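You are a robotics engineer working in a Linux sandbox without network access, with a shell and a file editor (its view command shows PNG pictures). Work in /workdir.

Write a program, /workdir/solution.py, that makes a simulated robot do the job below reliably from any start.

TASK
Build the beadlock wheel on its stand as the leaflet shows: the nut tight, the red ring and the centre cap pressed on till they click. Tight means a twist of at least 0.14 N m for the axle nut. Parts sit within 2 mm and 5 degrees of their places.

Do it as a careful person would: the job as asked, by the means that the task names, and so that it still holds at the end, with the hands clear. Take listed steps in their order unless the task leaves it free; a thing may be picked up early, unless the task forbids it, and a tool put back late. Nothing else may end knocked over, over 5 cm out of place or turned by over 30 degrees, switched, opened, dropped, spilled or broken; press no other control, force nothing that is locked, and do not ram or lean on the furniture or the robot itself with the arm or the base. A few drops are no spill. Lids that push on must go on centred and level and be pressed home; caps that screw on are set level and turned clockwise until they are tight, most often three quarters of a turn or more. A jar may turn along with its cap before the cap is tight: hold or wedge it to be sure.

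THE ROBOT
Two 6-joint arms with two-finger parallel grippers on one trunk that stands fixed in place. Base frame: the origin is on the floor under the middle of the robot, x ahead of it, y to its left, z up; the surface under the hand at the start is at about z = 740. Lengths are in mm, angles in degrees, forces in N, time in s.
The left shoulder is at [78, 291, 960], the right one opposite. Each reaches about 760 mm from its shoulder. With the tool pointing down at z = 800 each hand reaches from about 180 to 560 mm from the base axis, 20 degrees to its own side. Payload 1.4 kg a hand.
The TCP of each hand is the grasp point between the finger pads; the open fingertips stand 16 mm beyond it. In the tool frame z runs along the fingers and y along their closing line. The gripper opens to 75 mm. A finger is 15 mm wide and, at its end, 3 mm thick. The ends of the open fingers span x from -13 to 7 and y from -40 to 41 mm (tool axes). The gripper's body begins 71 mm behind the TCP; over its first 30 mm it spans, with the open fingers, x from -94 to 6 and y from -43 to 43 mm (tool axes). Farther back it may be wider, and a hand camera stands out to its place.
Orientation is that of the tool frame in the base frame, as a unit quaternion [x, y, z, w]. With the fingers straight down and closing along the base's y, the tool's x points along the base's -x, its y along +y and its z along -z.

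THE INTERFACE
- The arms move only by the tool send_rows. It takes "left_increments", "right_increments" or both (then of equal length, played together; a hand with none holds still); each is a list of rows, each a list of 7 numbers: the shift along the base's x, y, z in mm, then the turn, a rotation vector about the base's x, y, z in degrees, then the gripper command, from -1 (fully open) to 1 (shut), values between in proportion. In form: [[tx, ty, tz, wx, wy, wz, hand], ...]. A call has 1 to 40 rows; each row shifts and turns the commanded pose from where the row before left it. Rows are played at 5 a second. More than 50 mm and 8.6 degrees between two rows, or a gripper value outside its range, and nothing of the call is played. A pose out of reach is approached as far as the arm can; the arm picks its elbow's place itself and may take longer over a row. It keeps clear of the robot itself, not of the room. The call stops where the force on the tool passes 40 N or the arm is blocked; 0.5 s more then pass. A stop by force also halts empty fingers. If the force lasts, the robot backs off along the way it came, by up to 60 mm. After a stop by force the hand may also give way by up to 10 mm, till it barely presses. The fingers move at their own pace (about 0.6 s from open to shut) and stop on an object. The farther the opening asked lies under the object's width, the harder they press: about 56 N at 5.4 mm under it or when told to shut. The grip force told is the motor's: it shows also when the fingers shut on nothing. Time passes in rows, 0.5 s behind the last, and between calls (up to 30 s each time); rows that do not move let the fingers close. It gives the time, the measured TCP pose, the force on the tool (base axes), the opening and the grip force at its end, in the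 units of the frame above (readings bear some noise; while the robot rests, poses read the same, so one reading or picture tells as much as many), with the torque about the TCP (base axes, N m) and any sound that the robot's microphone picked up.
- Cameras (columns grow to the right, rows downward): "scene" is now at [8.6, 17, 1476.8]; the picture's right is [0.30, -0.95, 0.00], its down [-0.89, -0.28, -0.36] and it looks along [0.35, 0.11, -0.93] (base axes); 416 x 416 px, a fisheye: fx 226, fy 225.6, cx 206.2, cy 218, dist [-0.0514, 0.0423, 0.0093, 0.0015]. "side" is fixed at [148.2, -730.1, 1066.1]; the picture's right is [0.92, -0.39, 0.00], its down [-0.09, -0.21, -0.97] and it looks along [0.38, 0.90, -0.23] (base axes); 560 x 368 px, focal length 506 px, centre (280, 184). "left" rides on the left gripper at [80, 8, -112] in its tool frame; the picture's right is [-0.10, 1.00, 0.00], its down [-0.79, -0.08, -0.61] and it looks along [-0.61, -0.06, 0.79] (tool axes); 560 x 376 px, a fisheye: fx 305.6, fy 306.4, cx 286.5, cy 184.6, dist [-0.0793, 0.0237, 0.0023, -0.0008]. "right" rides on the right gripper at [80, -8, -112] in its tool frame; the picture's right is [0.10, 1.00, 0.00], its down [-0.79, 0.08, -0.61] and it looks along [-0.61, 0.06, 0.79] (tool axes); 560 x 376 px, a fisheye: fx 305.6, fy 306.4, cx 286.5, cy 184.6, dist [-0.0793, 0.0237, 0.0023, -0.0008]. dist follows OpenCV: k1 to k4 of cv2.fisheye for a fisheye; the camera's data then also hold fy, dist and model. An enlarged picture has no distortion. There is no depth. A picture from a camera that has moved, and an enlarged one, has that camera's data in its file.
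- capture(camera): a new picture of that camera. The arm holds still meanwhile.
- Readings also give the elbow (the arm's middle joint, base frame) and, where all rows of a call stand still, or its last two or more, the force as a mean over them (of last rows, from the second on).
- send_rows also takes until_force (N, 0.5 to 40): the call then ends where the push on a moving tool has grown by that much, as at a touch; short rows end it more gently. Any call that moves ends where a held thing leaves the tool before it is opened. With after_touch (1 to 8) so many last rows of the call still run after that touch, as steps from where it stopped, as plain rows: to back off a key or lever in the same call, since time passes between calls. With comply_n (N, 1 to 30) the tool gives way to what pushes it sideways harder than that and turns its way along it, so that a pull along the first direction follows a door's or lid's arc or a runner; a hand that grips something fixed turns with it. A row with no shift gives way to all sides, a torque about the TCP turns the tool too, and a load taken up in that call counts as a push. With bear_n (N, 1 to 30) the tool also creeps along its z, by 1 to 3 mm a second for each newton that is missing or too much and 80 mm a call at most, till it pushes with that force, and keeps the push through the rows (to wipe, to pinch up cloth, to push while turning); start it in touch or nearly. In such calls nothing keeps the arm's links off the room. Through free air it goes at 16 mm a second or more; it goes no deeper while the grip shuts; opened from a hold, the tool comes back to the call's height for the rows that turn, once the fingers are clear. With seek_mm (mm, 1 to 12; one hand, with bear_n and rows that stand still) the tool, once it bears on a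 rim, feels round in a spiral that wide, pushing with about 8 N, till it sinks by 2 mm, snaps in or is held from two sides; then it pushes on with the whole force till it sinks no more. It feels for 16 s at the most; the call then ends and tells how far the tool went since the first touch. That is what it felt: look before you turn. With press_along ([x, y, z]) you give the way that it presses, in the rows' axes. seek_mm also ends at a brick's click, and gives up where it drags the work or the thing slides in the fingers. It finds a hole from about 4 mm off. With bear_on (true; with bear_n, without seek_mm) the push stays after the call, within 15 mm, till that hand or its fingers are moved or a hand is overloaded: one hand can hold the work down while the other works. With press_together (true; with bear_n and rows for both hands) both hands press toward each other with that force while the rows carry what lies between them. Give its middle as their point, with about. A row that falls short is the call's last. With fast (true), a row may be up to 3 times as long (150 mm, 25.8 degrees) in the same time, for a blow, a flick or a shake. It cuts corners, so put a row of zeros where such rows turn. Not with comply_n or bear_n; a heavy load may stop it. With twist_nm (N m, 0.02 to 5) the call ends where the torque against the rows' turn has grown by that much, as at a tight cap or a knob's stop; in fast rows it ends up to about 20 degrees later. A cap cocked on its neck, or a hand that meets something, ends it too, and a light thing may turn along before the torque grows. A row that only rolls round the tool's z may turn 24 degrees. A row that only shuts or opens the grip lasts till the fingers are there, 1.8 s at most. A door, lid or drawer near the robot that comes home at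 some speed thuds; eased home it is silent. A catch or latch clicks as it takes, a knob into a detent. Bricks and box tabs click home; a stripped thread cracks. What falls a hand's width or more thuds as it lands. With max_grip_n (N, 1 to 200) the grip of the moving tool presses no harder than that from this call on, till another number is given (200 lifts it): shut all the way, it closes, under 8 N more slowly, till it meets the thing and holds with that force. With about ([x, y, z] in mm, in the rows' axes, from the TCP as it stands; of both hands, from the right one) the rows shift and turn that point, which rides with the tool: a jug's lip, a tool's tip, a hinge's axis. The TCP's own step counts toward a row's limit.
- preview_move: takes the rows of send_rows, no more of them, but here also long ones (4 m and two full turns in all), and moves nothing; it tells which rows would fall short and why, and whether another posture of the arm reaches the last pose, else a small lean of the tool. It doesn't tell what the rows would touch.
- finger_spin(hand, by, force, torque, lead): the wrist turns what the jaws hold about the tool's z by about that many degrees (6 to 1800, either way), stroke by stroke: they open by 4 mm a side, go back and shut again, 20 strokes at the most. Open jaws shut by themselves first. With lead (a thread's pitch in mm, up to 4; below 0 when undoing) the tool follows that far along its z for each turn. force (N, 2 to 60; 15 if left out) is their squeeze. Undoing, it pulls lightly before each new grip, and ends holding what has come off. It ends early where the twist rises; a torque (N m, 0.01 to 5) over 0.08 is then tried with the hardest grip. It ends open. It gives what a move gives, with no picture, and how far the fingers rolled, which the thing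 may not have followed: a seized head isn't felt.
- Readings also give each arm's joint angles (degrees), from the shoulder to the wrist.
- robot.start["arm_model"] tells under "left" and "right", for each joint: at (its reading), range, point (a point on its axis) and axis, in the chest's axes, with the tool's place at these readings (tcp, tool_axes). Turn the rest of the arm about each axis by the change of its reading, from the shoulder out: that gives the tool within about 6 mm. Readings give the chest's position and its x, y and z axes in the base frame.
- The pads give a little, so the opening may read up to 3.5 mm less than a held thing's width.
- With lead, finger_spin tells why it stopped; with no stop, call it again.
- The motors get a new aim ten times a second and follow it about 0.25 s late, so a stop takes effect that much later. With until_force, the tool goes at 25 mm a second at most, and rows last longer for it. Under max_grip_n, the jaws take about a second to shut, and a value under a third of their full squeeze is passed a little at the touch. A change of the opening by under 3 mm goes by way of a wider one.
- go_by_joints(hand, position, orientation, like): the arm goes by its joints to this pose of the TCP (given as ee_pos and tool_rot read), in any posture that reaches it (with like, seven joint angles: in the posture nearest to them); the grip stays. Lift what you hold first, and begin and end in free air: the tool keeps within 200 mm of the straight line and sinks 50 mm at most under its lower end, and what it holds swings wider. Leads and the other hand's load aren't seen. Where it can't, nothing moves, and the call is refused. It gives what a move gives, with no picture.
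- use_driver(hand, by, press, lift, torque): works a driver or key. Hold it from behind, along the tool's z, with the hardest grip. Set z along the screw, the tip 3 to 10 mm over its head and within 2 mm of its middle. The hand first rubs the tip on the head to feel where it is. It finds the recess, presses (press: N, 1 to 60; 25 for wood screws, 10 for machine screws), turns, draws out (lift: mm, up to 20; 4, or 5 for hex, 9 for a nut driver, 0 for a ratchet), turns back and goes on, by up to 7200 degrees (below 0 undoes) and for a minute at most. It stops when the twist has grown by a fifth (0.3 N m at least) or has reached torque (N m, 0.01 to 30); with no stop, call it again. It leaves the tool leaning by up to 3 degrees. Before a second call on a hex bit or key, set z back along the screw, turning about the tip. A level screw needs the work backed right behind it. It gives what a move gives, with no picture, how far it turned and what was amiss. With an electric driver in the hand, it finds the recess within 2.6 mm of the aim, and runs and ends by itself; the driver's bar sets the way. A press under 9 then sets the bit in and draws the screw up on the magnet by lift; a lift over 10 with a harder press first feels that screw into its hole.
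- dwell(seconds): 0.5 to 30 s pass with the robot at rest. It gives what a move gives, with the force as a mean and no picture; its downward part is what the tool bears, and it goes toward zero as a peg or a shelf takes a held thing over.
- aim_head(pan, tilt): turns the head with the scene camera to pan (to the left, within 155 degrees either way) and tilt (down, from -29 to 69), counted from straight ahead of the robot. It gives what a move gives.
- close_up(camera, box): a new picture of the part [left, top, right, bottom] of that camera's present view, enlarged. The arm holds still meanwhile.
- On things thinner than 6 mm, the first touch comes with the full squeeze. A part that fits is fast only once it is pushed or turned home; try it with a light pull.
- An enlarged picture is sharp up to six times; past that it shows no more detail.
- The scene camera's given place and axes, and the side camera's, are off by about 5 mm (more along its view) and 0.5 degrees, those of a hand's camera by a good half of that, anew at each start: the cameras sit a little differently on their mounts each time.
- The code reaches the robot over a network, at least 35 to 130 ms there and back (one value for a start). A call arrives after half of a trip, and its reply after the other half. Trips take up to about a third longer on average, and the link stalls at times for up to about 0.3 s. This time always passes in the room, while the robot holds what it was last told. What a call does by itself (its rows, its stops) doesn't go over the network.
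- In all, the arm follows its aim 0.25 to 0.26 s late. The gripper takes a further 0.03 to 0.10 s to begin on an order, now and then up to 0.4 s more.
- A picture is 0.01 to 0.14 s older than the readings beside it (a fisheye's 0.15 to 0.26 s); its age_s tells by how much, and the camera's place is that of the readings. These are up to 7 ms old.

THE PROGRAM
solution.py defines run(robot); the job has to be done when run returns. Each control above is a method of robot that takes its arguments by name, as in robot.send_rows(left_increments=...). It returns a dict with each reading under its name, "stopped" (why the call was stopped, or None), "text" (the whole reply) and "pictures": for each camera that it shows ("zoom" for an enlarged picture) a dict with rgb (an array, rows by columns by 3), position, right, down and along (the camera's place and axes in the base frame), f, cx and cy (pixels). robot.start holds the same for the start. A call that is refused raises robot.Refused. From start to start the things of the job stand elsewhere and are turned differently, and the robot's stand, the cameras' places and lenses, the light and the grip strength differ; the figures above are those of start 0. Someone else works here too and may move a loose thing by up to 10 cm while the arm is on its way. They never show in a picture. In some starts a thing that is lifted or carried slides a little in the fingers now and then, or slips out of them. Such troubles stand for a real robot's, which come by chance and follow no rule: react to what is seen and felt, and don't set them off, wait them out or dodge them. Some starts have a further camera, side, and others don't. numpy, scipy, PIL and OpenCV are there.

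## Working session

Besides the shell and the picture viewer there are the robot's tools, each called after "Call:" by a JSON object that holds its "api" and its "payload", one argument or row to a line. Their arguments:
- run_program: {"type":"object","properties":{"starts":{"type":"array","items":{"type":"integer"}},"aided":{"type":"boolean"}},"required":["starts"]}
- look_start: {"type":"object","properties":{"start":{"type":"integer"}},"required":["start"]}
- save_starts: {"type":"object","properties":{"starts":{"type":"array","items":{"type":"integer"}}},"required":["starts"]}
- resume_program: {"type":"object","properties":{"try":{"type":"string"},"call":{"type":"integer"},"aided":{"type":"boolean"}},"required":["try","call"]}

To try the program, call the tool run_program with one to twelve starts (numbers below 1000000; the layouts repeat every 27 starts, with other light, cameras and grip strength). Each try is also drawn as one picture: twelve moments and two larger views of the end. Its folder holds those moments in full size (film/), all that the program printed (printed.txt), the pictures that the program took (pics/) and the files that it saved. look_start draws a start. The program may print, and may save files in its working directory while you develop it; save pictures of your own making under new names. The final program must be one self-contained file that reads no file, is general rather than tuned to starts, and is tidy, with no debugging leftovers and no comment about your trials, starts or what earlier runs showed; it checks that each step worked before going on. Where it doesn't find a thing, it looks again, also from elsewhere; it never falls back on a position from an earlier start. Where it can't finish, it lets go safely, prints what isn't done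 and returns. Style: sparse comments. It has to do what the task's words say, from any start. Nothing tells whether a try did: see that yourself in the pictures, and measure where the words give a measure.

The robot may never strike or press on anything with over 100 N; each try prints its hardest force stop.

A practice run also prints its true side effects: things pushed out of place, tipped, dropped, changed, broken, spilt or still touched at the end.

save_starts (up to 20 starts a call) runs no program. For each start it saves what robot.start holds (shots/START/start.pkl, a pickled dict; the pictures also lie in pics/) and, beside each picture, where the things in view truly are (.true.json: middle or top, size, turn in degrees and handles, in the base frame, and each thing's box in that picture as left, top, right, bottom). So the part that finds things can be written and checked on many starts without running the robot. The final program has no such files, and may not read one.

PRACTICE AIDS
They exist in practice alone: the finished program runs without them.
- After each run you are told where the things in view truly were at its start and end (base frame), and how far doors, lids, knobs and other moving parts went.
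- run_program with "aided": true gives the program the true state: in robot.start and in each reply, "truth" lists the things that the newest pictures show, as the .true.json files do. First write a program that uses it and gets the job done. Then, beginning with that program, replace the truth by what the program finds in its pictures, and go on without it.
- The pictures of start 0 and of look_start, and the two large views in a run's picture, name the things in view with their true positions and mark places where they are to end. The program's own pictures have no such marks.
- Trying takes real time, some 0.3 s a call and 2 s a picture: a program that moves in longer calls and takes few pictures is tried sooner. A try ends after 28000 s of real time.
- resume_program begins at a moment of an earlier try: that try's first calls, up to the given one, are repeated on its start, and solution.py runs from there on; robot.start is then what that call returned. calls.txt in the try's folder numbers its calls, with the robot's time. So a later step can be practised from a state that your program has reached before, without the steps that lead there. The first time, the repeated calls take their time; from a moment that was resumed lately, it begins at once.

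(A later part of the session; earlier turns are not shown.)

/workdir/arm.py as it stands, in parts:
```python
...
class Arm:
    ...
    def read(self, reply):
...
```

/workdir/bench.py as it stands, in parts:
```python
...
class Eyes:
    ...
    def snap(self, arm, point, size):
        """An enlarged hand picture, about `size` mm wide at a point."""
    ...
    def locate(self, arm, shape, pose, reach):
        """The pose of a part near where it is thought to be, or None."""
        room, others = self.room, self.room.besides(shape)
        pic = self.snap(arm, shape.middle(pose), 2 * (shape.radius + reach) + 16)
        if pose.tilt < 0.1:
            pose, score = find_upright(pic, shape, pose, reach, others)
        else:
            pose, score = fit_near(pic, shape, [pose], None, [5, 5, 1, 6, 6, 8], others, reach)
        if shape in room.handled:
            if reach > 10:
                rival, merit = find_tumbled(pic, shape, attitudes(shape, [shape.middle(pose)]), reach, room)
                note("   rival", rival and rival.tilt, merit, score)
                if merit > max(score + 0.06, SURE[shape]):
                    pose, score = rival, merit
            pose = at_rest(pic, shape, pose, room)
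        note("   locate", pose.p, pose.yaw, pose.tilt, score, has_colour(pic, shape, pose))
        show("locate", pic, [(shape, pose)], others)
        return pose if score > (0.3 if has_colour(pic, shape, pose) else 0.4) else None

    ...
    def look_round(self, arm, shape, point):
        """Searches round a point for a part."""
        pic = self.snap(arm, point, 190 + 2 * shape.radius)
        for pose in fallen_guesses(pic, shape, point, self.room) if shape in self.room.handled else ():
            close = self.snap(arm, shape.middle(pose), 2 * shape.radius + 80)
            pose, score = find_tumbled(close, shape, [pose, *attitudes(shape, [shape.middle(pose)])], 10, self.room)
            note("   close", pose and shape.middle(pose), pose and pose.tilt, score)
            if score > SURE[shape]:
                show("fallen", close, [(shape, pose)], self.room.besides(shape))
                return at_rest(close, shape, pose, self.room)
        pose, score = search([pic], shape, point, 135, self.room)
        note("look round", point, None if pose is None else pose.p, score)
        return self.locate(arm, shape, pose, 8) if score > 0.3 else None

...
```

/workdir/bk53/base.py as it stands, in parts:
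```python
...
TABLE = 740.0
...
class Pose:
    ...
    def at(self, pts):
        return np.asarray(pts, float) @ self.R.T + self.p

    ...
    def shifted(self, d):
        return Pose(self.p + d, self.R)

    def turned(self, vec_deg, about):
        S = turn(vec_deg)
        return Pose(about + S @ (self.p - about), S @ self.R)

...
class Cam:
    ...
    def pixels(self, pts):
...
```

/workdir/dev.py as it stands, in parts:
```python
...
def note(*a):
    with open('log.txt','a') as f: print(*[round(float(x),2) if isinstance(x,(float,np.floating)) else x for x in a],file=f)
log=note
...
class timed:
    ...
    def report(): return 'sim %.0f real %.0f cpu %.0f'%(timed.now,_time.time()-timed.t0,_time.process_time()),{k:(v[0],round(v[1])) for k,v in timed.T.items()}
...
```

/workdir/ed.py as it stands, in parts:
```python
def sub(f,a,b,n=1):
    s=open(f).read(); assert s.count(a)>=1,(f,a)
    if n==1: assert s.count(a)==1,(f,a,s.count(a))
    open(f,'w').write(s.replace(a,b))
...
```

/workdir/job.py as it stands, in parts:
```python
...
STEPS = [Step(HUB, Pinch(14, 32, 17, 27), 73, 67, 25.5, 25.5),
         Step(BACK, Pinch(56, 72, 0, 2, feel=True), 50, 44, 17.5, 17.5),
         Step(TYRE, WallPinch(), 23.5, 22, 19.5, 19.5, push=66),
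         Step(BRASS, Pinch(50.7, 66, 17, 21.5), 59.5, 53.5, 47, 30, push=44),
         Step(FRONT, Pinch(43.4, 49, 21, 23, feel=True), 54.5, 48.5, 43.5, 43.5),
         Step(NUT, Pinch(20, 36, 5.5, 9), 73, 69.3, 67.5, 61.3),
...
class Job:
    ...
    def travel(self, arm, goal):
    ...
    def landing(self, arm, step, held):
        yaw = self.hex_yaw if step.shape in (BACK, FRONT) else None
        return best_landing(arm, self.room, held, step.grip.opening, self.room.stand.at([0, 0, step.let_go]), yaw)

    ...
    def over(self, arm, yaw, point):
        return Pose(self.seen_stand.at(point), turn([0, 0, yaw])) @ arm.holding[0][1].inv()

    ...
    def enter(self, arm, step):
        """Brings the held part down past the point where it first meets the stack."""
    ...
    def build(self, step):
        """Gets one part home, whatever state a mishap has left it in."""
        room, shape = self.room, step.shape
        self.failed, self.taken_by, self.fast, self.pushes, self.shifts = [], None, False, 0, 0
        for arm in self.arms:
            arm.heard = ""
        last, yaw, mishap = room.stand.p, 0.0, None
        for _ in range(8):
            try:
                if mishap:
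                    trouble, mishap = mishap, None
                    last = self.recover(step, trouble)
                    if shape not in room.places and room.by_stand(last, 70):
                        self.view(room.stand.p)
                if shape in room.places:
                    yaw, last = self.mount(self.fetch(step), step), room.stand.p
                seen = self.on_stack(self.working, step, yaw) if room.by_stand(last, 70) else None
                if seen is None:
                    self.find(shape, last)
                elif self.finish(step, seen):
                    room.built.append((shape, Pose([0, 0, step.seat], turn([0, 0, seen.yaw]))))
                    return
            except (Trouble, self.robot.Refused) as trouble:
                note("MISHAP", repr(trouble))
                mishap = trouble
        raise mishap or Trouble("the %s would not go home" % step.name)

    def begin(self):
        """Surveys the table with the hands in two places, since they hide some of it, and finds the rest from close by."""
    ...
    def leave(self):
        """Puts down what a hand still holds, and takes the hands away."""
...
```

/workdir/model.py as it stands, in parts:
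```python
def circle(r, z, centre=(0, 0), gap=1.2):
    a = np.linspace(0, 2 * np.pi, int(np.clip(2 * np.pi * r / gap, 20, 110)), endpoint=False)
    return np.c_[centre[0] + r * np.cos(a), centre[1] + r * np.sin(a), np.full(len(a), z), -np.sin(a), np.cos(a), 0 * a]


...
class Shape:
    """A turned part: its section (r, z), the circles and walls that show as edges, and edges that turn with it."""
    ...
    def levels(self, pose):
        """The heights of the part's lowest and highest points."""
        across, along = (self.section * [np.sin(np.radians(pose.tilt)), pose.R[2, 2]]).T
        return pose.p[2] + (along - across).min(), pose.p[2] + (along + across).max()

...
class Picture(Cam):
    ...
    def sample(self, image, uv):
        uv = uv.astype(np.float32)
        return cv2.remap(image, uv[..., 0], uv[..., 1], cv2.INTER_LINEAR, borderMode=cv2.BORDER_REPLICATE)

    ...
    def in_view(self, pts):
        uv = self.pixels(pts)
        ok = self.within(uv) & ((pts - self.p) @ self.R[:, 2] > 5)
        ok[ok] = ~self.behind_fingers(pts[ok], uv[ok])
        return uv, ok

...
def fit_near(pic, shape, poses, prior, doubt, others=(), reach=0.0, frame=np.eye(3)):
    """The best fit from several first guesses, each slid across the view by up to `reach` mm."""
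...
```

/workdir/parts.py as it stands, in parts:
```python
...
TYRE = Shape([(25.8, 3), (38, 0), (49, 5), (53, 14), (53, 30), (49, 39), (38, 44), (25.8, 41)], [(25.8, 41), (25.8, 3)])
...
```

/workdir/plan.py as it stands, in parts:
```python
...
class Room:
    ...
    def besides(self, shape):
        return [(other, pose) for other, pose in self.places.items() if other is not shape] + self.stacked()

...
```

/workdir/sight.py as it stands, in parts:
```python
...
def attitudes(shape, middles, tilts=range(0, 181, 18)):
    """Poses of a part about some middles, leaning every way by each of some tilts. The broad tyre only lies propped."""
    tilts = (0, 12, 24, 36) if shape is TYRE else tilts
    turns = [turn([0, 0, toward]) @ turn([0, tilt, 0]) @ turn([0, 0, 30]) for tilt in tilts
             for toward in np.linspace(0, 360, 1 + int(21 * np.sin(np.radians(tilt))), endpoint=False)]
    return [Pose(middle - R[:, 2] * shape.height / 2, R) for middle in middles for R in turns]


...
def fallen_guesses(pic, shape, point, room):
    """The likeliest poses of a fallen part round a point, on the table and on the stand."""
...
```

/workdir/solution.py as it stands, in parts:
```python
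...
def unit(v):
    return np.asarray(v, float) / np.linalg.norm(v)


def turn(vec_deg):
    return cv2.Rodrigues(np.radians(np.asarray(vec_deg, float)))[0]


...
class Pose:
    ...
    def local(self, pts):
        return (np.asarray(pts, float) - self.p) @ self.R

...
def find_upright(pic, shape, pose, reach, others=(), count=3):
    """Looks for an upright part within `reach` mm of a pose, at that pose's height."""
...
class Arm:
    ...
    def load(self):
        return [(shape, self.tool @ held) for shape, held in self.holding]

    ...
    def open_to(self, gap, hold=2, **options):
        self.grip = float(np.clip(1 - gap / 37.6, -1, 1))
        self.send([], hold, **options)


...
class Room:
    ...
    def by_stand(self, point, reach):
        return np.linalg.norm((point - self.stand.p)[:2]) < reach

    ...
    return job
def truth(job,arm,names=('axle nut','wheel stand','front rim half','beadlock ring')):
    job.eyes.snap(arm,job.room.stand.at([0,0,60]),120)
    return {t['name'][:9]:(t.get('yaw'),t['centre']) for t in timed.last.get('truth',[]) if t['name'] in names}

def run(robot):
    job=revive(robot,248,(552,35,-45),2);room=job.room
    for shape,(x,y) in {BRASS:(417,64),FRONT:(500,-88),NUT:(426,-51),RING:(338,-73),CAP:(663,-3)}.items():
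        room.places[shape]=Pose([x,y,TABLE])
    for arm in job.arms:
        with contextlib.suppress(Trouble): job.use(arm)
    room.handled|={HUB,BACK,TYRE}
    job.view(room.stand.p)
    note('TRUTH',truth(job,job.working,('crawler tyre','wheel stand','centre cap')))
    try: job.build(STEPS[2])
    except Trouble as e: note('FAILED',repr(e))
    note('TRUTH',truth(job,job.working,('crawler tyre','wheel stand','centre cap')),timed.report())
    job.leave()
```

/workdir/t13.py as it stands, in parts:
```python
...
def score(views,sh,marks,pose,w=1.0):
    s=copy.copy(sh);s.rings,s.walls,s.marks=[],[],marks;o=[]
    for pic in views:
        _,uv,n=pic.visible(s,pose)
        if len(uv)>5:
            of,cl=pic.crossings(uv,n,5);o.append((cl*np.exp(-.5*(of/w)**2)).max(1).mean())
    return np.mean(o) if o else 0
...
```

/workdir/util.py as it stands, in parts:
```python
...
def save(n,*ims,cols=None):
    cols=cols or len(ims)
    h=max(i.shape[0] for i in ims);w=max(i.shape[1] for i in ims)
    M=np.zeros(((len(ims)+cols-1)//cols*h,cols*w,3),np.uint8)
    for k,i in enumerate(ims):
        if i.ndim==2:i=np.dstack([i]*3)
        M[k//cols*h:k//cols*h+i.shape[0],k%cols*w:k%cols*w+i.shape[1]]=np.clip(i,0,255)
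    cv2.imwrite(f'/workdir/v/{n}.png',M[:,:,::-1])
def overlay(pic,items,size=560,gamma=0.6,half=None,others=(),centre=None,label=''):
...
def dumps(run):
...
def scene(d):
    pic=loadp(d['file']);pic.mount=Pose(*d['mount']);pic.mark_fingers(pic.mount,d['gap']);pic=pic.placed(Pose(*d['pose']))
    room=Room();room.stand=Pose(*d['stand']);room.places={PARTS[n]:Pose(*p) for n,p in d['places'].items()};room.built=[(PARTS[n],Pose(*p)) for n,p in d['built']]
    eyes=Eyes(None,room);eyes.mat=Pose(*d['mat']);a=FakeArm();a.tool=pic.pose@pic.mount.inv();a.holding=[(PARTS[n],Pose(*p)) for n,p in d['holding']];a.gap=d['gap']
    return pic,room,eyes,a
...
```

```bash
cd /workdir; grep -v "fix\|  lag" runs/055_start248/log.txt | cut -c1-220 | head -70
```

```text
fingers [ 1.05 -4.33  1.84] 0.88
anchor [ 4.39  0.74 -0.91  0.08  2.35 -0.17] [ 0.03 -6.85  0.  ] -44.55 0.55
fingers [-1.49 -0.8   4.79] 0.64
anchor [ 1.13  1.01  1.97 -3.06  2.1  -3.62] [ 0.15  0.38 -0.  ] -45.04 0.59
TRUTH {'crawler t': (-133.0, [603.0, -25.0, 770.0]), 'centre ca': (-173.0, [665.0, -3.0, 745.0]), 'wheel sta': (-135.0, [552.0, 35.0, 776.0])}
   still [ 0.35 -0.07  0.06 -0.    0.    0.06] 0.28 [-1.19 -1.6   0.13  0.    0.    0.3 ] 0.33
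   stand [ 0.35 -0.07  0.06 -0.    0.    0.06] 0.28 True
on stack [[20.46 21.35 25.73 28.86 32.73]
 [ 0.08  0.07  0.03  0.03  0.08]]
placed [ 0.2  -0.52 20.46] -0.52 1.39 0.08
fallen [552.15  35.38 740.  ] [(array([529.22,  12.62, 770.94]), 8, 0.42), (array([529.68,  12.94, 770.68]), 8, 0.43)]
   close [529.47  12.94 771.01] 8.75 0.39
plan 6.14 right [108.74 -45.  ] 8.75
   rival None 0.0 0.42
   locate [536.83  16.33 745.97] 29.71 9.03 0.42 False
plan 6.88 right [-56.42  40.  ] 9.03
   locate [543.43  12.51 744.75] 30.18 7.18 0.23 True
fallen [536.83  16.33 740.  ] [(array([575.75, -34.46, 757.95]), 7, 0.42), (array([532.3 ,  16.58, 770.25]), 14, 0.48)]
   close [531.14  12.73 776.03] 14.96 0.38
plan 6.1 right [-41.44  45.  ] 14.96
   rival None 0.0 0.3
   locate [524.95  22.99 745.85] 101.77 8.86 0.3 False
fallen [530.87  12.09 740.  ] [(array([533.65,  17.31, 768.88]), 14, 0.48), (array([533.74,  17.31, 768.88]), 13, 0.5)]
   close [536.65  18.16 767.97] 11.64 0.41
plan 6.54 right [109. -45.] 11.64
   rival None 0.0 0.37
   locate [534.24  14.16 747.16] 30.28 10.87 0.37 False
fallen [531.15  17.49 740.  ] [(array([533.29,  17.27, 769.8 ]), 14, 0.48), (array([533.18,  17.18, 769.94]), 14, 0.49)]
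   close [534.25  17.76 769.47] 12.09 0.43
plan 6.52 right [109.22 -45.  ] 12.09
   rival None 0.0 0.36
   locate [531.94  25.02 748.29] 28.28 12.6 0.36 False
fallen [529.9   19.27 740.  ] [(array([536.97,  18.86, 767.42]), 12, 0.49), (array([521.22,  -6.43, 785.79]), 44, 0.52)]
   close [525.36  -4.77 783.67] 48.32 0.63
plan inf None [None None] 48.32
MISHAP NoGrip('neither arm can take the tyre')
RECOVER [506.11  -1.88 773.27] 74.9
fallen [506.11  -1.88 740.  ] [(array([543.71, -18.12, 788.69]), 29, 0.41), (array([524.33,  -4.91, 780.49]), 40, 0.35)]
   close [543.97 -16.7  790.81] 30.49 0.44
plan 7.99 right [-54.2  40. ] 30.49
   rival 22.42 0.4 0.31
   locate [538.9  -39.45 772.97] 29.4 22.42 0.4 True
plan 7.29 left [-125.32   45.  ] 22.42
   rival None 0.0 0.16
   locate [537.08 -71.31 754.47] 28.67 22.39 0.16 False
fallen [538.9  -39.45 740.  ] [(array([504.13,  43.95, 790.44]), 21, 0.46), (array([497.12,  15.56, 773.77]), 33, 0.44)]
   close [515.23  41.35 780.11] 13.75 0.37
plan 5.09 left [ 30.01 -45.  ] 13.75
   rival 33.73 0.36 0.42
   locate [515.96  43.26 761.12] 30.98 12.38 0.42 False
plan 4.96 left [ 30.63 -40.  ] 12.38
   locate [516.94  45.99 760.17] 31.61 13.81 0.4 False
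above [-1.64  1.94 -2.84 -2.77  0.06  0.05] 3.81
   locate [516.94  46.81 759.05] 31.9 14.35 0.4 False
fallen [516.94  45.99 740.  ] [(array([525.9 ,  37.87, 778.15]), 19, 0.44), (array([526.22,  37.67, 777.87]), 19, 0.44)]
   close [536.71  39.27 764.33] 17.37 0.5
plan 5.34 left [ 30.68 -40.  ] 17.37
   rival 19.81 0.41 0.47
   locate [526.45  38.38 749.35] 70.52 14.24 0.47 False
plan 5.34 left [ 30.73 -45.  ] 14.24
   locate [526.61  31.73 752.47] 71.06 19.16 0.34 True
above [ 2.22 -5.82  1.2  -4.78  1.51 -0.04] 6.35
   locate [526.81  31.95 752.84] 71.12 19.75 0.35 True
above [ 1.26  0.27  2.14 -0.99 -0.03 -0.14] 2.49
down [-0.1  -1.59  0.22  0.22  0.28  0.04] [-5.5  0.8  3.7]
gap 0.0 43 [-1.14 -2.81 -0.96  0.27  0.34 -0.12] [-1.2 -0.4  1. ]
plan 5.55 left [-74.85  45.  ] 19.75
   rival 43.93 0.36 0.43
   locate [526.16  36.82 751.46] 69.07 17.56 0.43 True
plan 5.79 left [-74.43  45.  ] 17.56
```

```bash
cd /workdir && cat > t_ty.py <<'EOF'
exec(open('util.py').read())
D=dumps('055_start248')
ims=[]
for i,d in enumerate(D[:60]):
    pic,room,eyes,a=scene(d)
    c=np.array([603,-25,770.])
    uv,ok=pic.in_view(c[None])
    print(i,d['file'][-9:],d['side'],round(d['f']),uv,ok,pic.p)
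sel=[int(x) for x in sys.argv[1:]]
for i in sel:
    pic,room,eyes,a=scene(D[i])
    L=cv2.GaussianBlur(np.log(pic.rgb.astype(np.float32)+6),(0,0),2)
    ims+= [(255*(pic.rgb/255.)**.6), (L[...,2]-L[...,0])*300+100]
if ims: save('a',*[cv2.resize(i.astype(np.float32),(380,380)) for i in ims],cols=4)
EOF
python3 t_ty.py 6 8 9 10 12 15 | head -30
```

```text
0 /177_zoom left 376 [[255.64 272.51]] [ True] [404.42 125.   955.54]
1 /178_zoom left 306 [[258.26 249.6 ]] [ True] [406.79 128.65 957.63]
2 /179_zoom left 481 [[254.71 356.95]] [ True] [406.79 128.65 957.63]
3 /184_zoom right 374 [[168.85 239.92]] [ True] [384.32 -90.01 958.26]
4 /185_zoom right 306 [[193.76 219.66]] [ True] [381.36 -91.05 962.25]
5 /186_zoom right 556 [[129.88 324.5 ]] [ True] [381.36 -91.05 962.25]
6 /189_zoom right 306 [[202.19 208.36]] [ True] [ 334.76 -122.11  952.32]
7 /190_zoom right 1369 [[-46.13 173.15]] [False] [ 335.32 -123.31  949.37]
8 /191_zoom right 905 [[ 63.17 262.89]] [ True] [ 335.32 -123.31  949.37]
9 /192_zoom right 1505 [[-78.69 167.12]] [False] [ 335.59 -123.16  949.28]
10 /195_zoom right 306 [[202.3  210.51]] [ True] [ 333.64 -122.87  950.05]
11 /196_zoom right 494 [[160.11 301.22]] [ True] [ 333.96 -123.18  949.92]
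12 /197_zoom right 738 [[117.28 362.37]] [ True] [ 333.87 -123.07  950.02]
13 /201_zoom right 306 [[243.21  85.95]] [ True] [461.71 -97.72 946.9 ]
14 /202_zoom right 611 [[160.32 102.73]] [ True] [462.22 -96.79 947.77]
15 /208_zoom right 306 [[324.37 271.5 ]] [ True] [396.6   10.67 933.32]
16 /209_zoom right 759 [[320.95 506.81]] [ True] [398.3   10.68 934.11]
17 /213_zoom right 306 [[206.05 226.12]] [False] [ 369.1  -104.72  972.13]
18 /214_zoom right 440 [[177.03 300.79]] [False] [ 368.83 -104.35  971.72]
19 /215_zoom right 718 [[102.68 360.51]] [False] [ 368.95 -104.25  971.91]
20 /219_zoom right 306 [[278.58 273.7 ]] [ True] [405.73  -8.26 957.41]
21 /220_zoom right 630 [[311.65 495.14]] [ True] [404.36  -6.57 957.76]
22 /224_zoom right 306 [[207.42 228.63]] [False] [ 363.96 -108.69  972.54]
23 /225_zoom right 440 [[177.78 305.06]] [False] [ 364.04 -109.32  971.44]
24 /226_zoom right 742 [[ 98.18 357.3 ]] [False] [ 363.85 -109.2   971.55]
25 /230_zoom right 306 [[237.53  72.45]] [ True] [ 471.55 -104.65  944.63]
26 /231_zoom right 611 [[150.97  75.08]] [ True] [ 471.19 -104.06  945.11]
27 /235_zoom right 306 [[200.28 223.87]] [False] [ 365.09 -103.04  974.5 ]
28 /236_zoom right 440 [[174.98 298.84]] [ True] [ 363.9  -101.7   973.72]
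29 /237_zoom right 736 [[107.69 359.67]] [ True] [ 363.79 -101.89  973.84]
```

View /workdir/v/a.png

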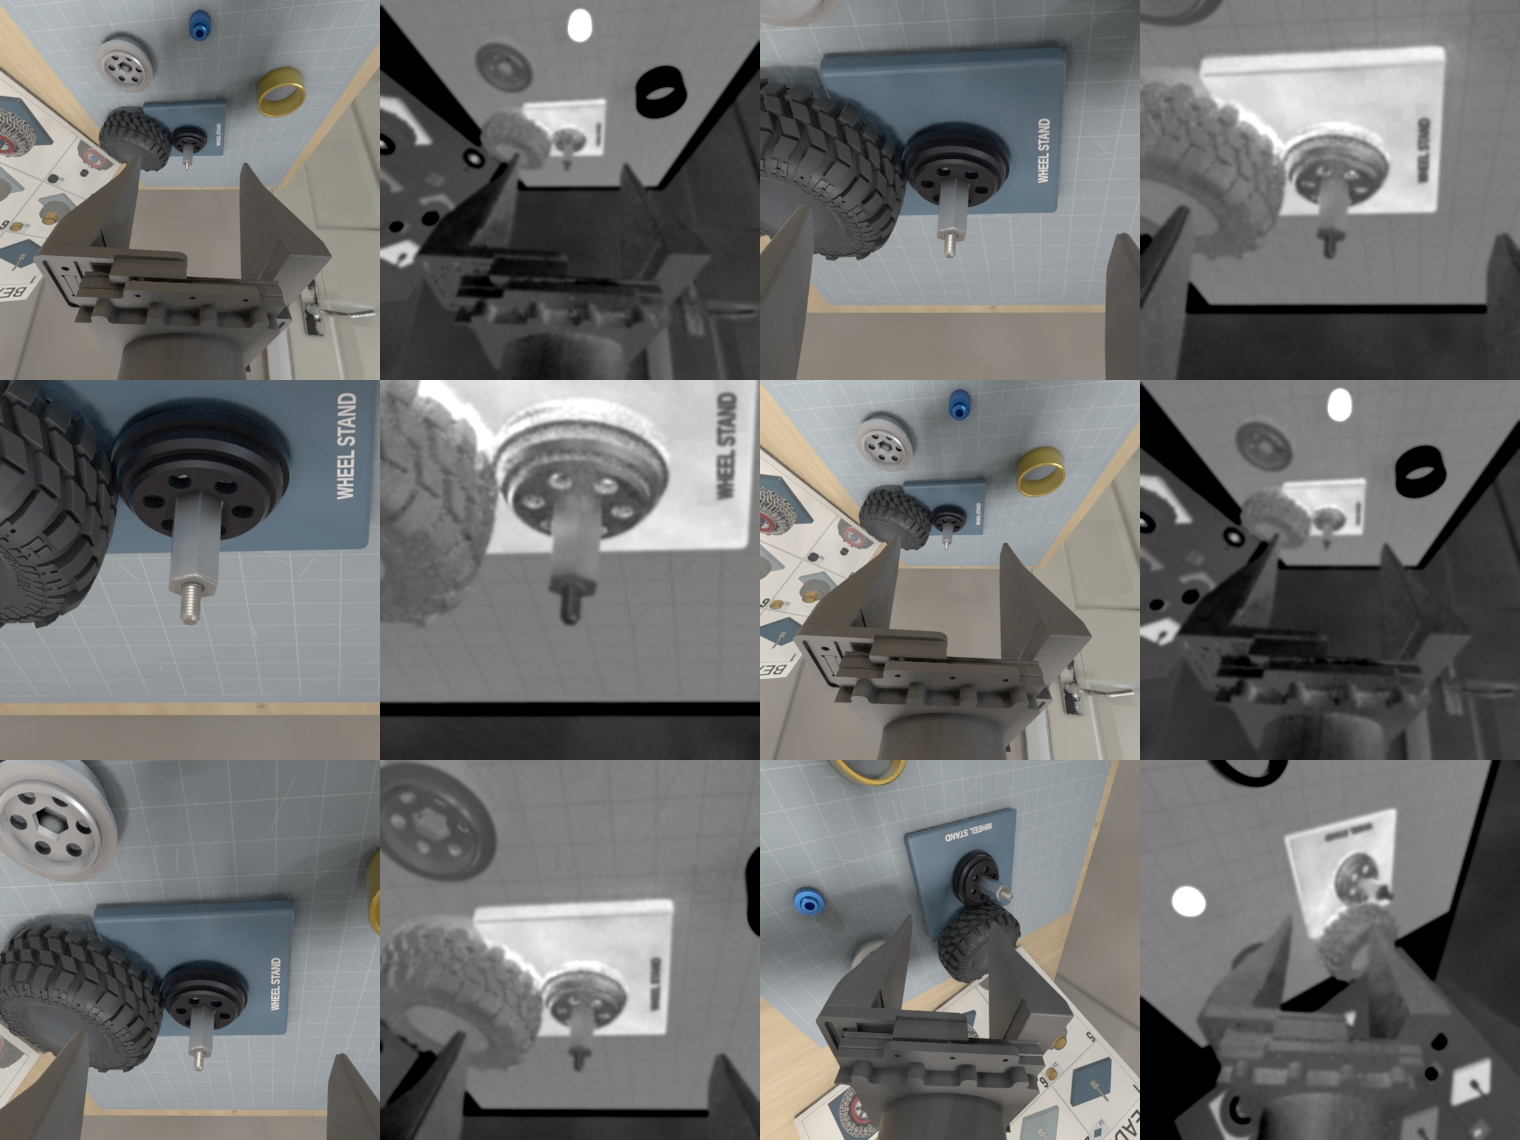

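```bash
cd /workdir && cp bk53/sight.py bk53/bench.py . && cat >> sight.py <<'EOF'


def find_tyre(pic, near, reach, room):
    """The best match for the tyre, flat or propped, within `reach` of a pose, by its black outline: pose and score."""
    light = np.log(pic.rgb + np.float32(6)) @ np.float32([-0.5, 0, 1.5])
    light = cv2.GaussianBlur(light, (0, 0), pic.f[0] / np.linalg.norm(near.p - pic.p))
    skin = np.vstack([circle(r, z, gap=7)[:, :3] for r, z in TYRE.section[1:-1]])

    def contrast(pose, band):
        pts, middle = pose.at(skin), TYRE.middle(pose)
        rim = pts[cv2.convexHull(pic.pixels(pts).astype(np.float32), returnPoints=False)[:, 0]] - middle
        uv, ok = pic.in_view(np.vstack([middle + rim * size for size in (1 + band, 1 - band, 0.65, 0.3)]))
        outside, inside, *core = pic.sample(light, uv.reshape(4, -1, 2))
        steps = np.tanh(2 * (outside - np.maximum(inside, np.max(core, axis=0) - 0.3)))[ok.reshape(4, -1).all(0)]
        return steps.sum() / max(len(steps), 0.7 * len(rim))

    def climb(pose):
        for size, band in ((6, 0.15), (3, 0.08), (1.5, 0.05), (0.7, 0.04)):
            for _ in range(12):
                trials = [pose.turned(2 * step[3:], TYRE.middle(pose)).shifted(pic.R @ step[:3])
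                          for step in size * np.vstack([np.eye(5, 6), -np.eye(5, 6)])]
                pose, last = max([pose] + trials, key=lambda trial: contrast(trial, band)), pose
                if pose is last:
                    break
        return pose, contrast(pose, 0.08)

    steps = np.arange(-(reach // 10), reach // 10 + 1) * 10
    guesses = [near.shifted([x, y, 0]) for x, y in itertools.product(steps, steps) if np.hypot(x, y) <= reach]
    return climb(max(guesses, key=lambda pose: contrast(pose, 0.2)))
EOF
cat > t_ty.py <<'EOF'
exec(open('util.py').read())
D=dumps('055_start248')
ims=[]
c=np.array([603,-25,770.])
for i,d in enumerate(D[:130]):
    pic,room,eyes,a=scene(d)
    if d['f']>700 or d['f']<400: continue
    t=time.time()
    p,s=find_tyre(pic,Pose([552,35,TABLE+4]),130,room)
    q,s2=fit_near(pic,TYRE,[p],p,[2,2,2,4,4,0],room.besides(TYRE),3)
    print(i,d['side'],round(d['f']),TYRE.middle(p)-c,round(p.tilt),round(p.toward),round(s,2),'|',TYRE.middle(q)-c,round(q.tilt),round(q.toward),round(s2,2),round(time.time()-t,2))
    ims.append(overlay(pic,[(Shape(TYRE.section,list(TYRE.section)),p)],size=300,label=str(i)))
save('a',*ims[:20],cols=5)
EOF
python3 t_ty.py; sed -n 1,75p base.py
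```

```text
2 left 481 [-3.03  0.53 12.23] 2 -45 0.68 | [-3.87 -1.98 14.05] 4 57 0.28 0.18
5 right 556 [-28.89  70.95  -6.15] 15 0 0.43 | [-27.6   72.34  -3.67] 10 -2 0.24 0.19
11 right 494 [-1.69 -1.5  -0.21] 15 -101 0.83 | [-0.77 -0.19  0.95] 14 -81 0.3 0.15
14 right 611 [ 2.13  2.64 -6.55] 17 -100 0.75 | [ 0.78  2.89 -7.23] 9 -86 0.21 0.15
18 right 440 [-0.42 -1.98 -6.81] 3 180 0.53 | [ 0.91 -4.26 -5.73] 6 157 0.24 0.13
21 right 630 [-54.75  24.73   8.23] 18 0 0.45 | [-54.58  24.55   8.54] 20 6 0.14 0.14
23 right 440 [-2.42 -1.53  1.47] 14 -168 0.77 | [-2.07 -3.03  1.2 ] 13 -160 0.21 0.13
26 right 611 [-15.2   11.25   1.08] 12 -119 0.4 | [-14.37  10.46   0.58] 10 -104 0.13 0.14
28 right 440 [ 3.11 -2.84 -7.23] 15 90 0.66 | [ 3.44 -3.35 -6.96] 13 91 0.12 0.14
31 right 598 [-10.58  12.5   -0.6 ] 4 -137 0.36 | [-9.47 10.35 -1.71] 1 46 0.15 0.14
33 right 440 [ 2.19 -2.67 -6.87] 15 90 0.62 | [ 2.24 -4.31 -6.76] 13 98 0.16 0.14
34 right 634 [ 6.8   0.26 -6.7 ] 13 180 0.74 | [ 6.82 -1.32 -7.06] 14 -159 0.2 0.15
36 right 436 [-6.56 -7.43 -7.2 ] 3 90 0.34 | [-5.55 -7.96 -6.14] 4 31 0.13 0.14
39 right 658 [-3.32 -2.09  3.34] 22 -124 0.81 | [-3.05 -0.3   3.59] 23 -122 0.1 0.17
41 left 467 [-48.28  50.57  -2.67] 0 -90 0.24 | [-48.89  51.43  -3.65] 5 -39 0.16 0.16
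42 left 606 [-2.3   3.38  0.62] 3 90 0.77 | [-1.88  3.24  3.88] 9 -41 0.4 0.14
44 left 485 [ 0.87 -1.72 -3.64] 3 -90 0.68 | [ 1.88 -2.11 -1.55] 3 -26 0.34 0.15
45 left 547 [ 6.53 -3.71 -7.14] 1 180 0.67 | [ 6.67 -5.19 -5.36] 1 145 0.28 0.14
47 left 602 [-7.69  5.5   2.38] 7 0 0.73 | [-6.59  4.39  4.69] 8 -31 0.27 0.16
53 left 432 [-11.21   7.99   5.99] 4 -45 0.65 | [-10.95   7.34   6.47] 4 1 0.3 0.15
56 left 591 [-3.88  2.84  1.63] 8 -22 0.64 | [-3.86  1.41  3.15] 8 -32 0.31 0.15
62 left 458 [-169.8    63.29   -9.15] 22 133 0.36 | [-171.68   61.09   -7.77] 27 124 0.07 0.15
63 left 586 [-8.39  8.9   5.14] 2 -45 0.77 | [-9.54  7.47  5.81] 4 54 0.19 0.16
65 left 468 [-0.73  8.82  0.73] 7 90 0.66 | [-1.42  6.62  1.21] 4 67 0.25 0.15
68 left 468 [-47.84  38.02   3.28] 17 -134 0.3 | [-47.33  37.88   3.66] 18 -128 0.29 0.15
71 left 570 [ 1.03  0.57 -4.27] 3 0 0.69 | [ 1.15  0.51 -3.51] 5 -45 0.25 0.14
81 left 576 [ 0.38 -2.15  0.36] 21 180 0.77 | [-2.79 -2.31 -3.15] 23 168 0.16 0.14
83 right 618 [-48.21  31.33  -2.05] 3 0 0.45 | [-47.83  31.74  -2.52] 4 35 0.14 0.14
93 right 606 [-2.06  0.37 -1.81] 14 -108 0.54 | [-3.37  0.87 -2.19] 9 -80 0.27 0.14
95 right 440 [  9.81  -1.33 -10.14] 14 180 0.65 | [10.18 -1.02 -9.49] 14 -165 0.23 0.14
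96 right 607 [  9.82  -1.33 -10.13] 14 180 0.66 | [10.1  -0.92 -9.6 ] 15 -162 0.19 0.13
import contextlib
import copy
import itertools

import numpy as np
import cv2
from scipy.spatial.transform import Rotation as Rot

UP = np.array([0.0, 0.0, 1.0])
TABLE = 740.0


def unit(v):
    return np.asarray(v, float) / np.linalg.norm(v)


def turn(vec_deg):
    return cv2.Rodrigues(np.radians(np.asarray(vec_deg, float)))[0]


def turn_of(matrix):
    return Rot.from_matrix(matrix).as_rotvec(degrees=True)


def tool_axes(heading, lean):
    """Fingers down, leaning out by `lean` toward `heading`, closing across it."""
    return turn([0, 0, heading]) @ turn([0, -lean, 0]) @ np.diag([-1.0, 1.0, -1.0])


class Pose:
    def __init__(self, p, R=None):
        self.p = np.array(p, float)
        self.R = np.eye(3) if R is None else np.array(R, float)

    def __matmul__(self, other):
        return Pose(self.p + self.R @ other.p, self.R @ other.R)

    def inv(self):
        return Pose(-self.R.T @ self.p, self.R.T)

    def at(self, pts):
        return np.asarray(pts, float) @ self.R.T + self.p

    def local(self, pts):
        return (np.asarray(pts, float) - self.p) @ self.R

    def shifted(self, d):
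        return Pose(self.p + d, self.R)

    def turned(self, vec_deg, about):
        S = turn(vec_deg)
        return Pose(about + S @ (self.p - about), S @ self.R)

    def to(self, other):
        """The shift and the turn that lead to another pose."""
        return np.r_[other.p - self.p, turn_of(other.R @ self.R.T)]

    def plus(self, step):
        return Pose(self.p + step[:3], turn(step[3:]) @ self.R)

    @property
    def tilt(self):
        return np.degrees(np.arccos(np.clip(self.R[2, 2], -1, 1)))

    @property
    def toward(self):
        """The heading that the z axis leans toward."""
        return np.degrees(np.arctan2(self.R[1, 2], self.R[0, 2]))

    @property
    def yaw(self):
        return np.degrees(np.arctan2(self.R[1, 0] - self.R[0, 1], self.R[0, 0] + self.R[1, 1]))


class Cam:
```

View /workdir/v/a.png

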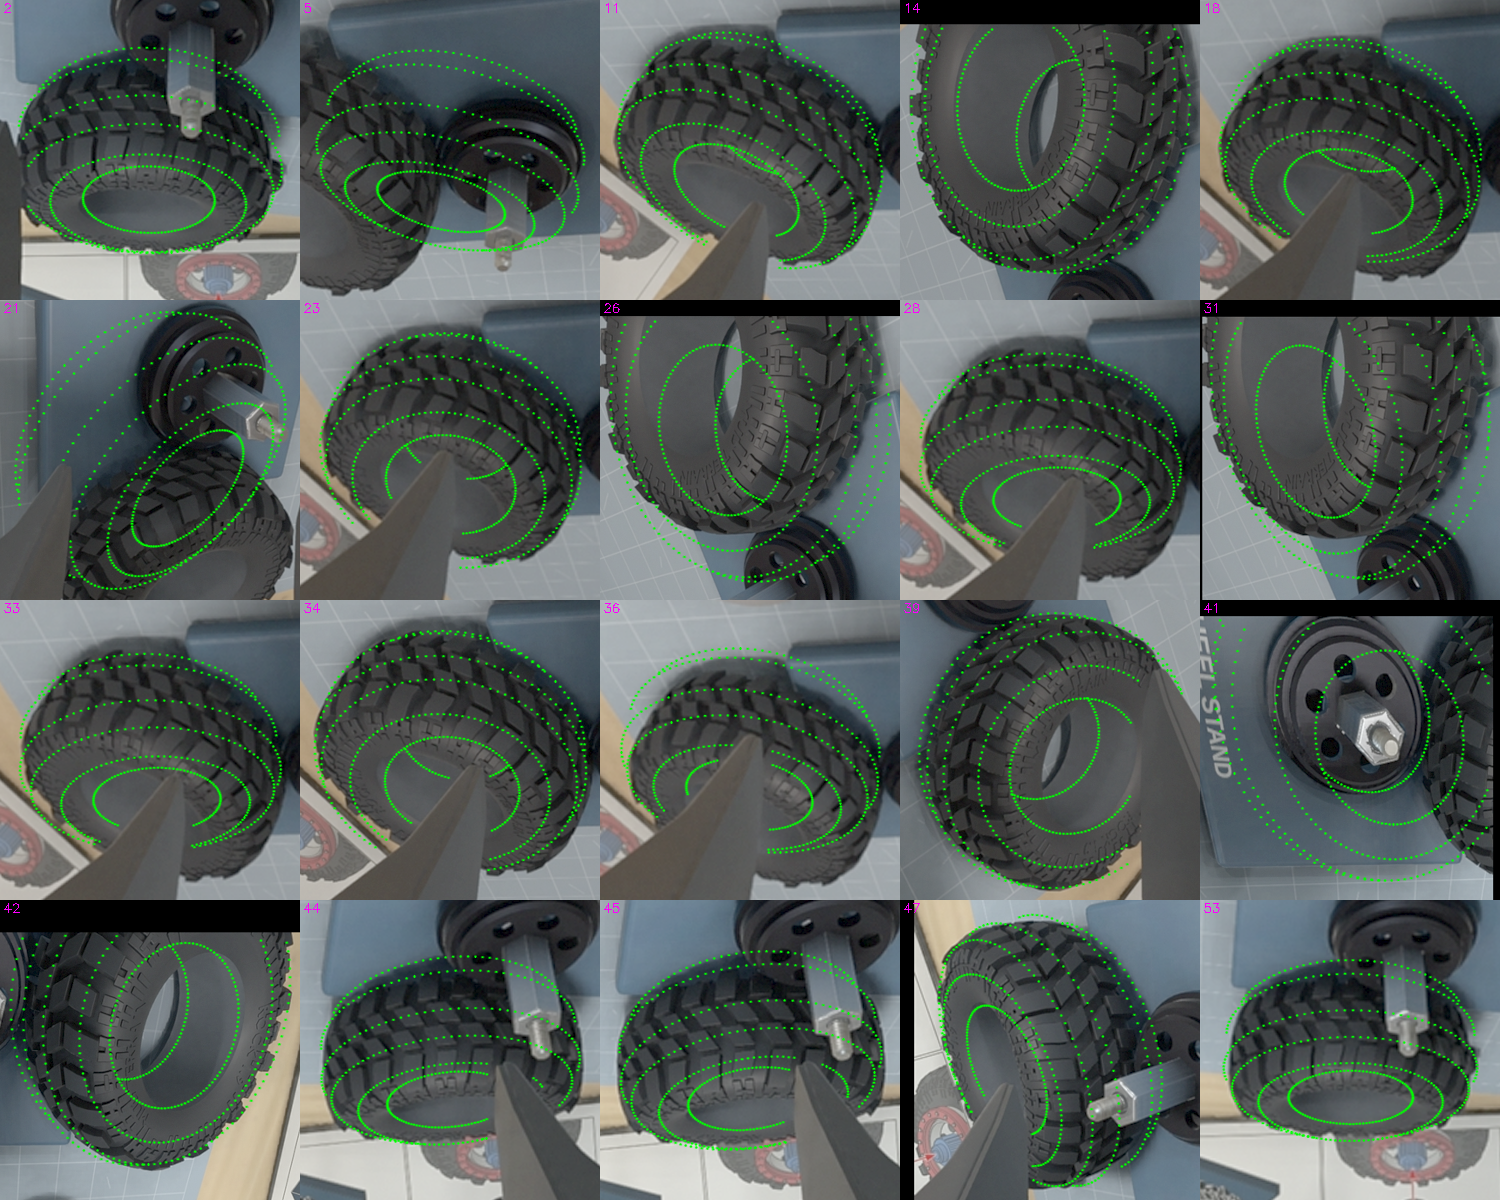

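```bash
cd /workdir && cp bk53/sight.py . && cat >> sight.py <<'EOF'


def find_tyre(pic, near, reach, room):
    """The best match for the tyre, flat or propped, within `reach` of a pose, by its black outline and its bore."""
    light = np.log(pic.rgb + np.float32(6)) @ np.float32([-0.5, 0, 1.5])
    px, others = pic.f[0] / np.linalg.norm(near.p - pic.p), room.besides(TYRE)
    light, skin = cv2.GaussianBlur(light, (0, 0), px), np.vstack([circle(r, z, gap=7)[:, :3] for r, z in TYRE.section])

    def contrast(pose, band):
        pts, middle = pose.at(skin), TYRE.middle(pose)
        rim = pts[cv2.convexHull(pic.pixels(pts).astype(np.float32), returnPoints=False)[:, 0]] - middle
        uv, ok = pic.in_view(np.vstack([middle + rim * size for size in (1 + band, 1 - band, 0.65, 0.3)]))
        outside, inside, *core = pic.sample(light, uv.reshape(4, -1, 2))
        steps = np.tanh(2 * (outside - np.maximum(inside, np.max(core, axis=0) - 0.3)))[ok.reshape(4, -1).all(0)]
        return steps.sum() / max(len(steps), 0.7 * len(rim))

    steps, fits = np.arange(-(reach // 8), reach // 8 + 1) * 8, []
    near = max((near.shifted([x, y, 0]) for x, y in itertools.product(steps, steps) if np.hypot(x, y) <= reach),
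               key=lambda pose: contrast(pose, 0.2))
    for pose in attitudes(TYRE, [TYRE.middle(near)], range(0, 41, 8)):
        pose, score = fit_near(pic, TYRE, [pose], None, [6, 6, 6, 8, 8, 0], others, 14)
        fits.append((pose, score * max(contrast(pose, 0.1), 0), score))
    return max(fits, key=lambda fit: fit[1])
EOF
cat > t_ty.py <<'EOF'
exec(open('util.py').read())
D=dumps('055_start248')
ims=[]
c=np.array([603,-25,770.])
for i,d in enumerate(D[:130]):
    pic,room,eyes,a=scene(d)
    if d['f']>700 or d['f']<400: continue
    t=time.time()
    p,s,b=find_tyre(pic,Pose([552,35,TABLE+4]),130,room)
    print(i,d['side'],round(d['f']),TYRE.middle(p)-c,round(p.tilt),round(p.toward),round(s,2),round(b,2),round(s/b,2),round(TYRE.levels(p)[0]-TABLE,1),round(time.time()-t,2))
    ims.append(overlay(pic,[(Shape(TYRE.section,list(TYRE.section)),p)],size=300,label=str(i)))
save('a',*ims[:20],cols=5)
EOF
python3 t_ty.py
```

```text
2 left 481 [ 19.46 -12.23  -5.74] 25 157 0.11 0.22 0.48 -11.6 0.77
5 right 556 [14.03 36.83 -1.01] 21 -63 0.15 0.34 0.44 -5.1 0.75
11 right 494 [ 2.33  0.25 -0.48] 11 -65 0.25 0.33 0.74 0.8 0.7
14 right 611 [ 2.51  9.38 -3.2 ] 8 9 0.11 0.24 0.48 0.0 0.91
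18 right 440 [-3.26 -0.98  2.01] 14 -54 0.25 0.35 0.73 1.6 0.76
21 right 630 [-52.02  37.62  -2.53] 37 102 0.15 0.39 0.38 -15.6 0.92
23 right 440 [ 4.22  0.63 -3.58] 11 -56 0.26 0.35 0.74 -2.7 0.7
26 right 611 [ 3.25  4.12 -6.64] 16 -49 0.19 0.33 0.56 -8.3 0.9
28 right 440 [-3.79 -1.74  1.66] 11 -43 0.24 0.38 0.62 2.7 0.75
31 right 598 [ 2.6   8.87 -4.63] 6 -5 0.14 0.31 0.45 -0.8 0.88
33 right 440 [-1.76 -1.38  0.06] 11 -43 0.24 0.4 0.61 1.3 0.73
34 right 634 [ 0.28 -0.66 -1.16] 11 -47 0.25 0.41 0.62 -0.2 0.73
36 right 436 [-4.08 10.33 -6.3 ] 33 161 0.09 0.34 0.25 -17.4 0.67
39 right 658 [ 0.98 -0.64 -2.52] 12 -48 0.41 0.53 0.78 -2.1 0.84
41 left 467 [-35.03  65.17 -12.53] 43 164 0.11 0.58 0.2 -28.5 0.87
42 left 606 [ 0.65 -0.99 -1.09] 12 -44 0.5 0.7 0.71 -0.5 0.89
44 left 485 [ 6.99 -9.09 -3.09] 36 -33 0.19 0.65 0.29 -15.9 0.74
45 left 547 [  4.87 -13.08  -3.18] 36 -29 0.17 0.6 0.29 -15.9 0.75
47 left 602 [ 1.33 -0.78 -0.38] 12 -54 0.21 0.35 0.6 0.5 0.77
53 left 432 [ 6.44 -3.5  -2.69] 39 -40 0.23 0.62 0.37 -17.0 0.82
56 left 591 [ 4.91 -3.72 -2.64] 12 -58 0.19 0.34 0.56 -1.8 0.79
62 left 458 [-169.33   69.44  -13.64] 43 -103 0.07 0.2 0.36 -29.4 0.96
63 left 586 [ 4.38 -4.1  -8.83] 43 156 0.15 0.27 0.57 -24.9 0.74
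65 left 468 [-43.03  34.49  -8.06] 18 -98 0.13 0.36 0.35 -10.5 0.87
68 left 468 [-45.63  34.59  -1.82] 44 134 0.17 0.41 0.42 -18.2 0.86
71 left 570 [-1.08  1.1  -0.18] 12 -40 0.34 0.52 0.64 0.4 0.79
81 left 576 [ 0.68 -0.71 -1.16] 13 -45 0.31 0.49 0.63 -1.2 0.87
83 right 618 [-48.54  41.07  -9.54] 31 93 0.15 0.42 0.34 -19.6 1.01
93 right 606 [-0.69  0.79 -2.84] 15 -44 0.21 0.51 0.41 -4.0 0.94
95 right 440 [-2.43 -1.3   0.53] 11 -45 0.25 0.4 0.63 1.5 0.8
96 right 607 [-1.52 -1.03  0.11] 11 -46 0.27 0.42 0.64 1.1 0.81
```

```bash
cd /workdir && cp bk53/sight.py . && cat >> sight.py <<'EOF'


def find_tyre(pic, near, reach, room):
    """The best match for the tyre, flat or propped, within `reach` of a pose, by its black outline and its bore."""
    px = pic.f[0] / np.linalg.norm(near.p - pic.p)
    light = cv2.GaussianBlur(np.log(pic.rgb + np.float32(6)) @ np.float32([-0.5, 0, 1.5]), (0, 0), px)
    skin = np.vstack([circle(r, z, gap=7)[:, :3] for r, z in TYRE.section])

    def contrast(pose, band):
        pts, middle = pose.at(skin), TYRE.middle(pose)
        rim = pts[cv2.convexHull(pic.pixels(pts).astype(np.float32), returnPoints=False)[:, 0]] - middle
        uv, ok = pic.in_view(np.vstack([middle + rim * size for size in (1 + band, 1 - band, 0.65, 0.3)]))
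        outside, inside, *core = pic.sample(light, uv.reshape(4, -1, 2))
        rises = np.tanh(2 * (outside - np.maximum(inside, np.max(core, axis=0) - 0.3)))[ok.reshape(4, -1).all(0)]
        return rises.sum() / max(len(rises), 0.7 * len(rim))

    steps = np.arange(-(reach // 8), reach // 8 + 1) * 8
    spots = [near.shifted([x, y, 0]) for x, y in itertools.product(steps, steps) if np.hypot(x, y) <= reach]
    spots += [Pose([*spot.p[:2], TABLE + 28], spot.R) for spot in spots if room.by_stand(spot.p, 60)]
    best = max(spots, key=lambda spot: contrast(spot, 0.2)), 0.0
    for guess in attitudes(TYRE, [TYRE.middle(best[0])], range(0, 41, 8)):
        pose, score = fit_near(pic, TYRE, [guess], None, [6, 6, 6, 8, 8, 0], room.besides(TYRE), 14)
        if TYRE.levels(pose)[0] > TABLE - 7:
            best = max(best, (pose, score * contrast(pose, 0.1) / 0.55), key=lambda fit: fit[1])
    note("   tyre", TYRE.middle(best[0]), best[0].tilt, best[0].toward, best[1], contrast(best[0], 0.1))
    return best
EOF
cat > /tmp/e.py <<'EOF'
import sys; sys.path.insert(0,'/workdir')
from ed import *
sub('bench.py','''        if pose.tilt < 0.1:
            pose, score = find_upright(pic, shape, pose, reach, others)
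''','''        if shape is TYRE and shape in room.handled and reach > 10:
            pose, score = find_tyre(pic, pose, reach, room)
        elif pose.tilt < 0.1:
            pose, score = find_upright(pic, shape, pose, reach, others)
''')
sub('bench.py','''            if reach > 10:
                rival''','''            if reach > 10 and shape is not TYRE:
                rival''')
sub('bench.py','''        for pose in fallen_guesses(pic, shape, point, self.room) if shape in self.room.handled else ():
''','''        if shape is TYRE and shape in self.room.handled:
            pose, score = find_tyre(pic, Pose(point), 130, self.room)
            return self.locate(arm, shape, pose, 24) if score > 0.15 else None
        for pose in fallen_guesses(pic, shape, point, self.room) if shape in self.room.handled else ():
''')
EOF
python3 /tmp/e.py
cat > d_drop.py <<'EOF'

def truth(job,names):
    job.eyes.snap(job.working,job.room.stand.at([0,0,20]),400)
    return {t['name'][:9]:t['centre'] for t in timed.last.get('truth',[]) if t['name'] in names}
def run(robot):
    job=Job(timed(robot));enter=job.enter;todo=[1]
    rng=np.random.default_rng(int(robot.start['pictures']['left']['rgb'].sum()))
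    def drop(arm,step):
        if step.shape is not TYRE or not todo: return enter(arm,step)
        todo.pop()
        yaw=job.landing(arm,step,arm.holding[0][1])[1];job.seen_stand=job.room.stand
        way=unit(job.room.stand.local(arm.load[0][1].p)*[1,1,0])@turn([0,0,rng.uniform(-30,30)]);r=rng.uniform(8,105)
        job.travel(arm,job.over(arm,yaw,way*r+[0,0,92]))
        arm.open_to(75,6)
    job.enter=drop
    try:
        job.begin()
        for step in STEPS[:3]:
            note('=====',step.name,timed.report());job.build(step)
    except Trouble as e: note('FAILED',repr(e))
    note('=====',timed.report())
    job.leave()
_find=Job.find
def find(job,shape,near):
    note('TRUTH',truth(job,('crawler tyre','wheel stand')));find.n=getattr(find,'n',0)+(shape is TYRE)
    if find.n>4: raise KeyError('enough')
    return _find(job,shape,near)
Job.find=find
EOF
./build.sh dev.py job.py d_drop.py; sed -i 's/^        for _ in range(8):$/        for _ in range(3):/' solution.py
```

```text
(no output)
```

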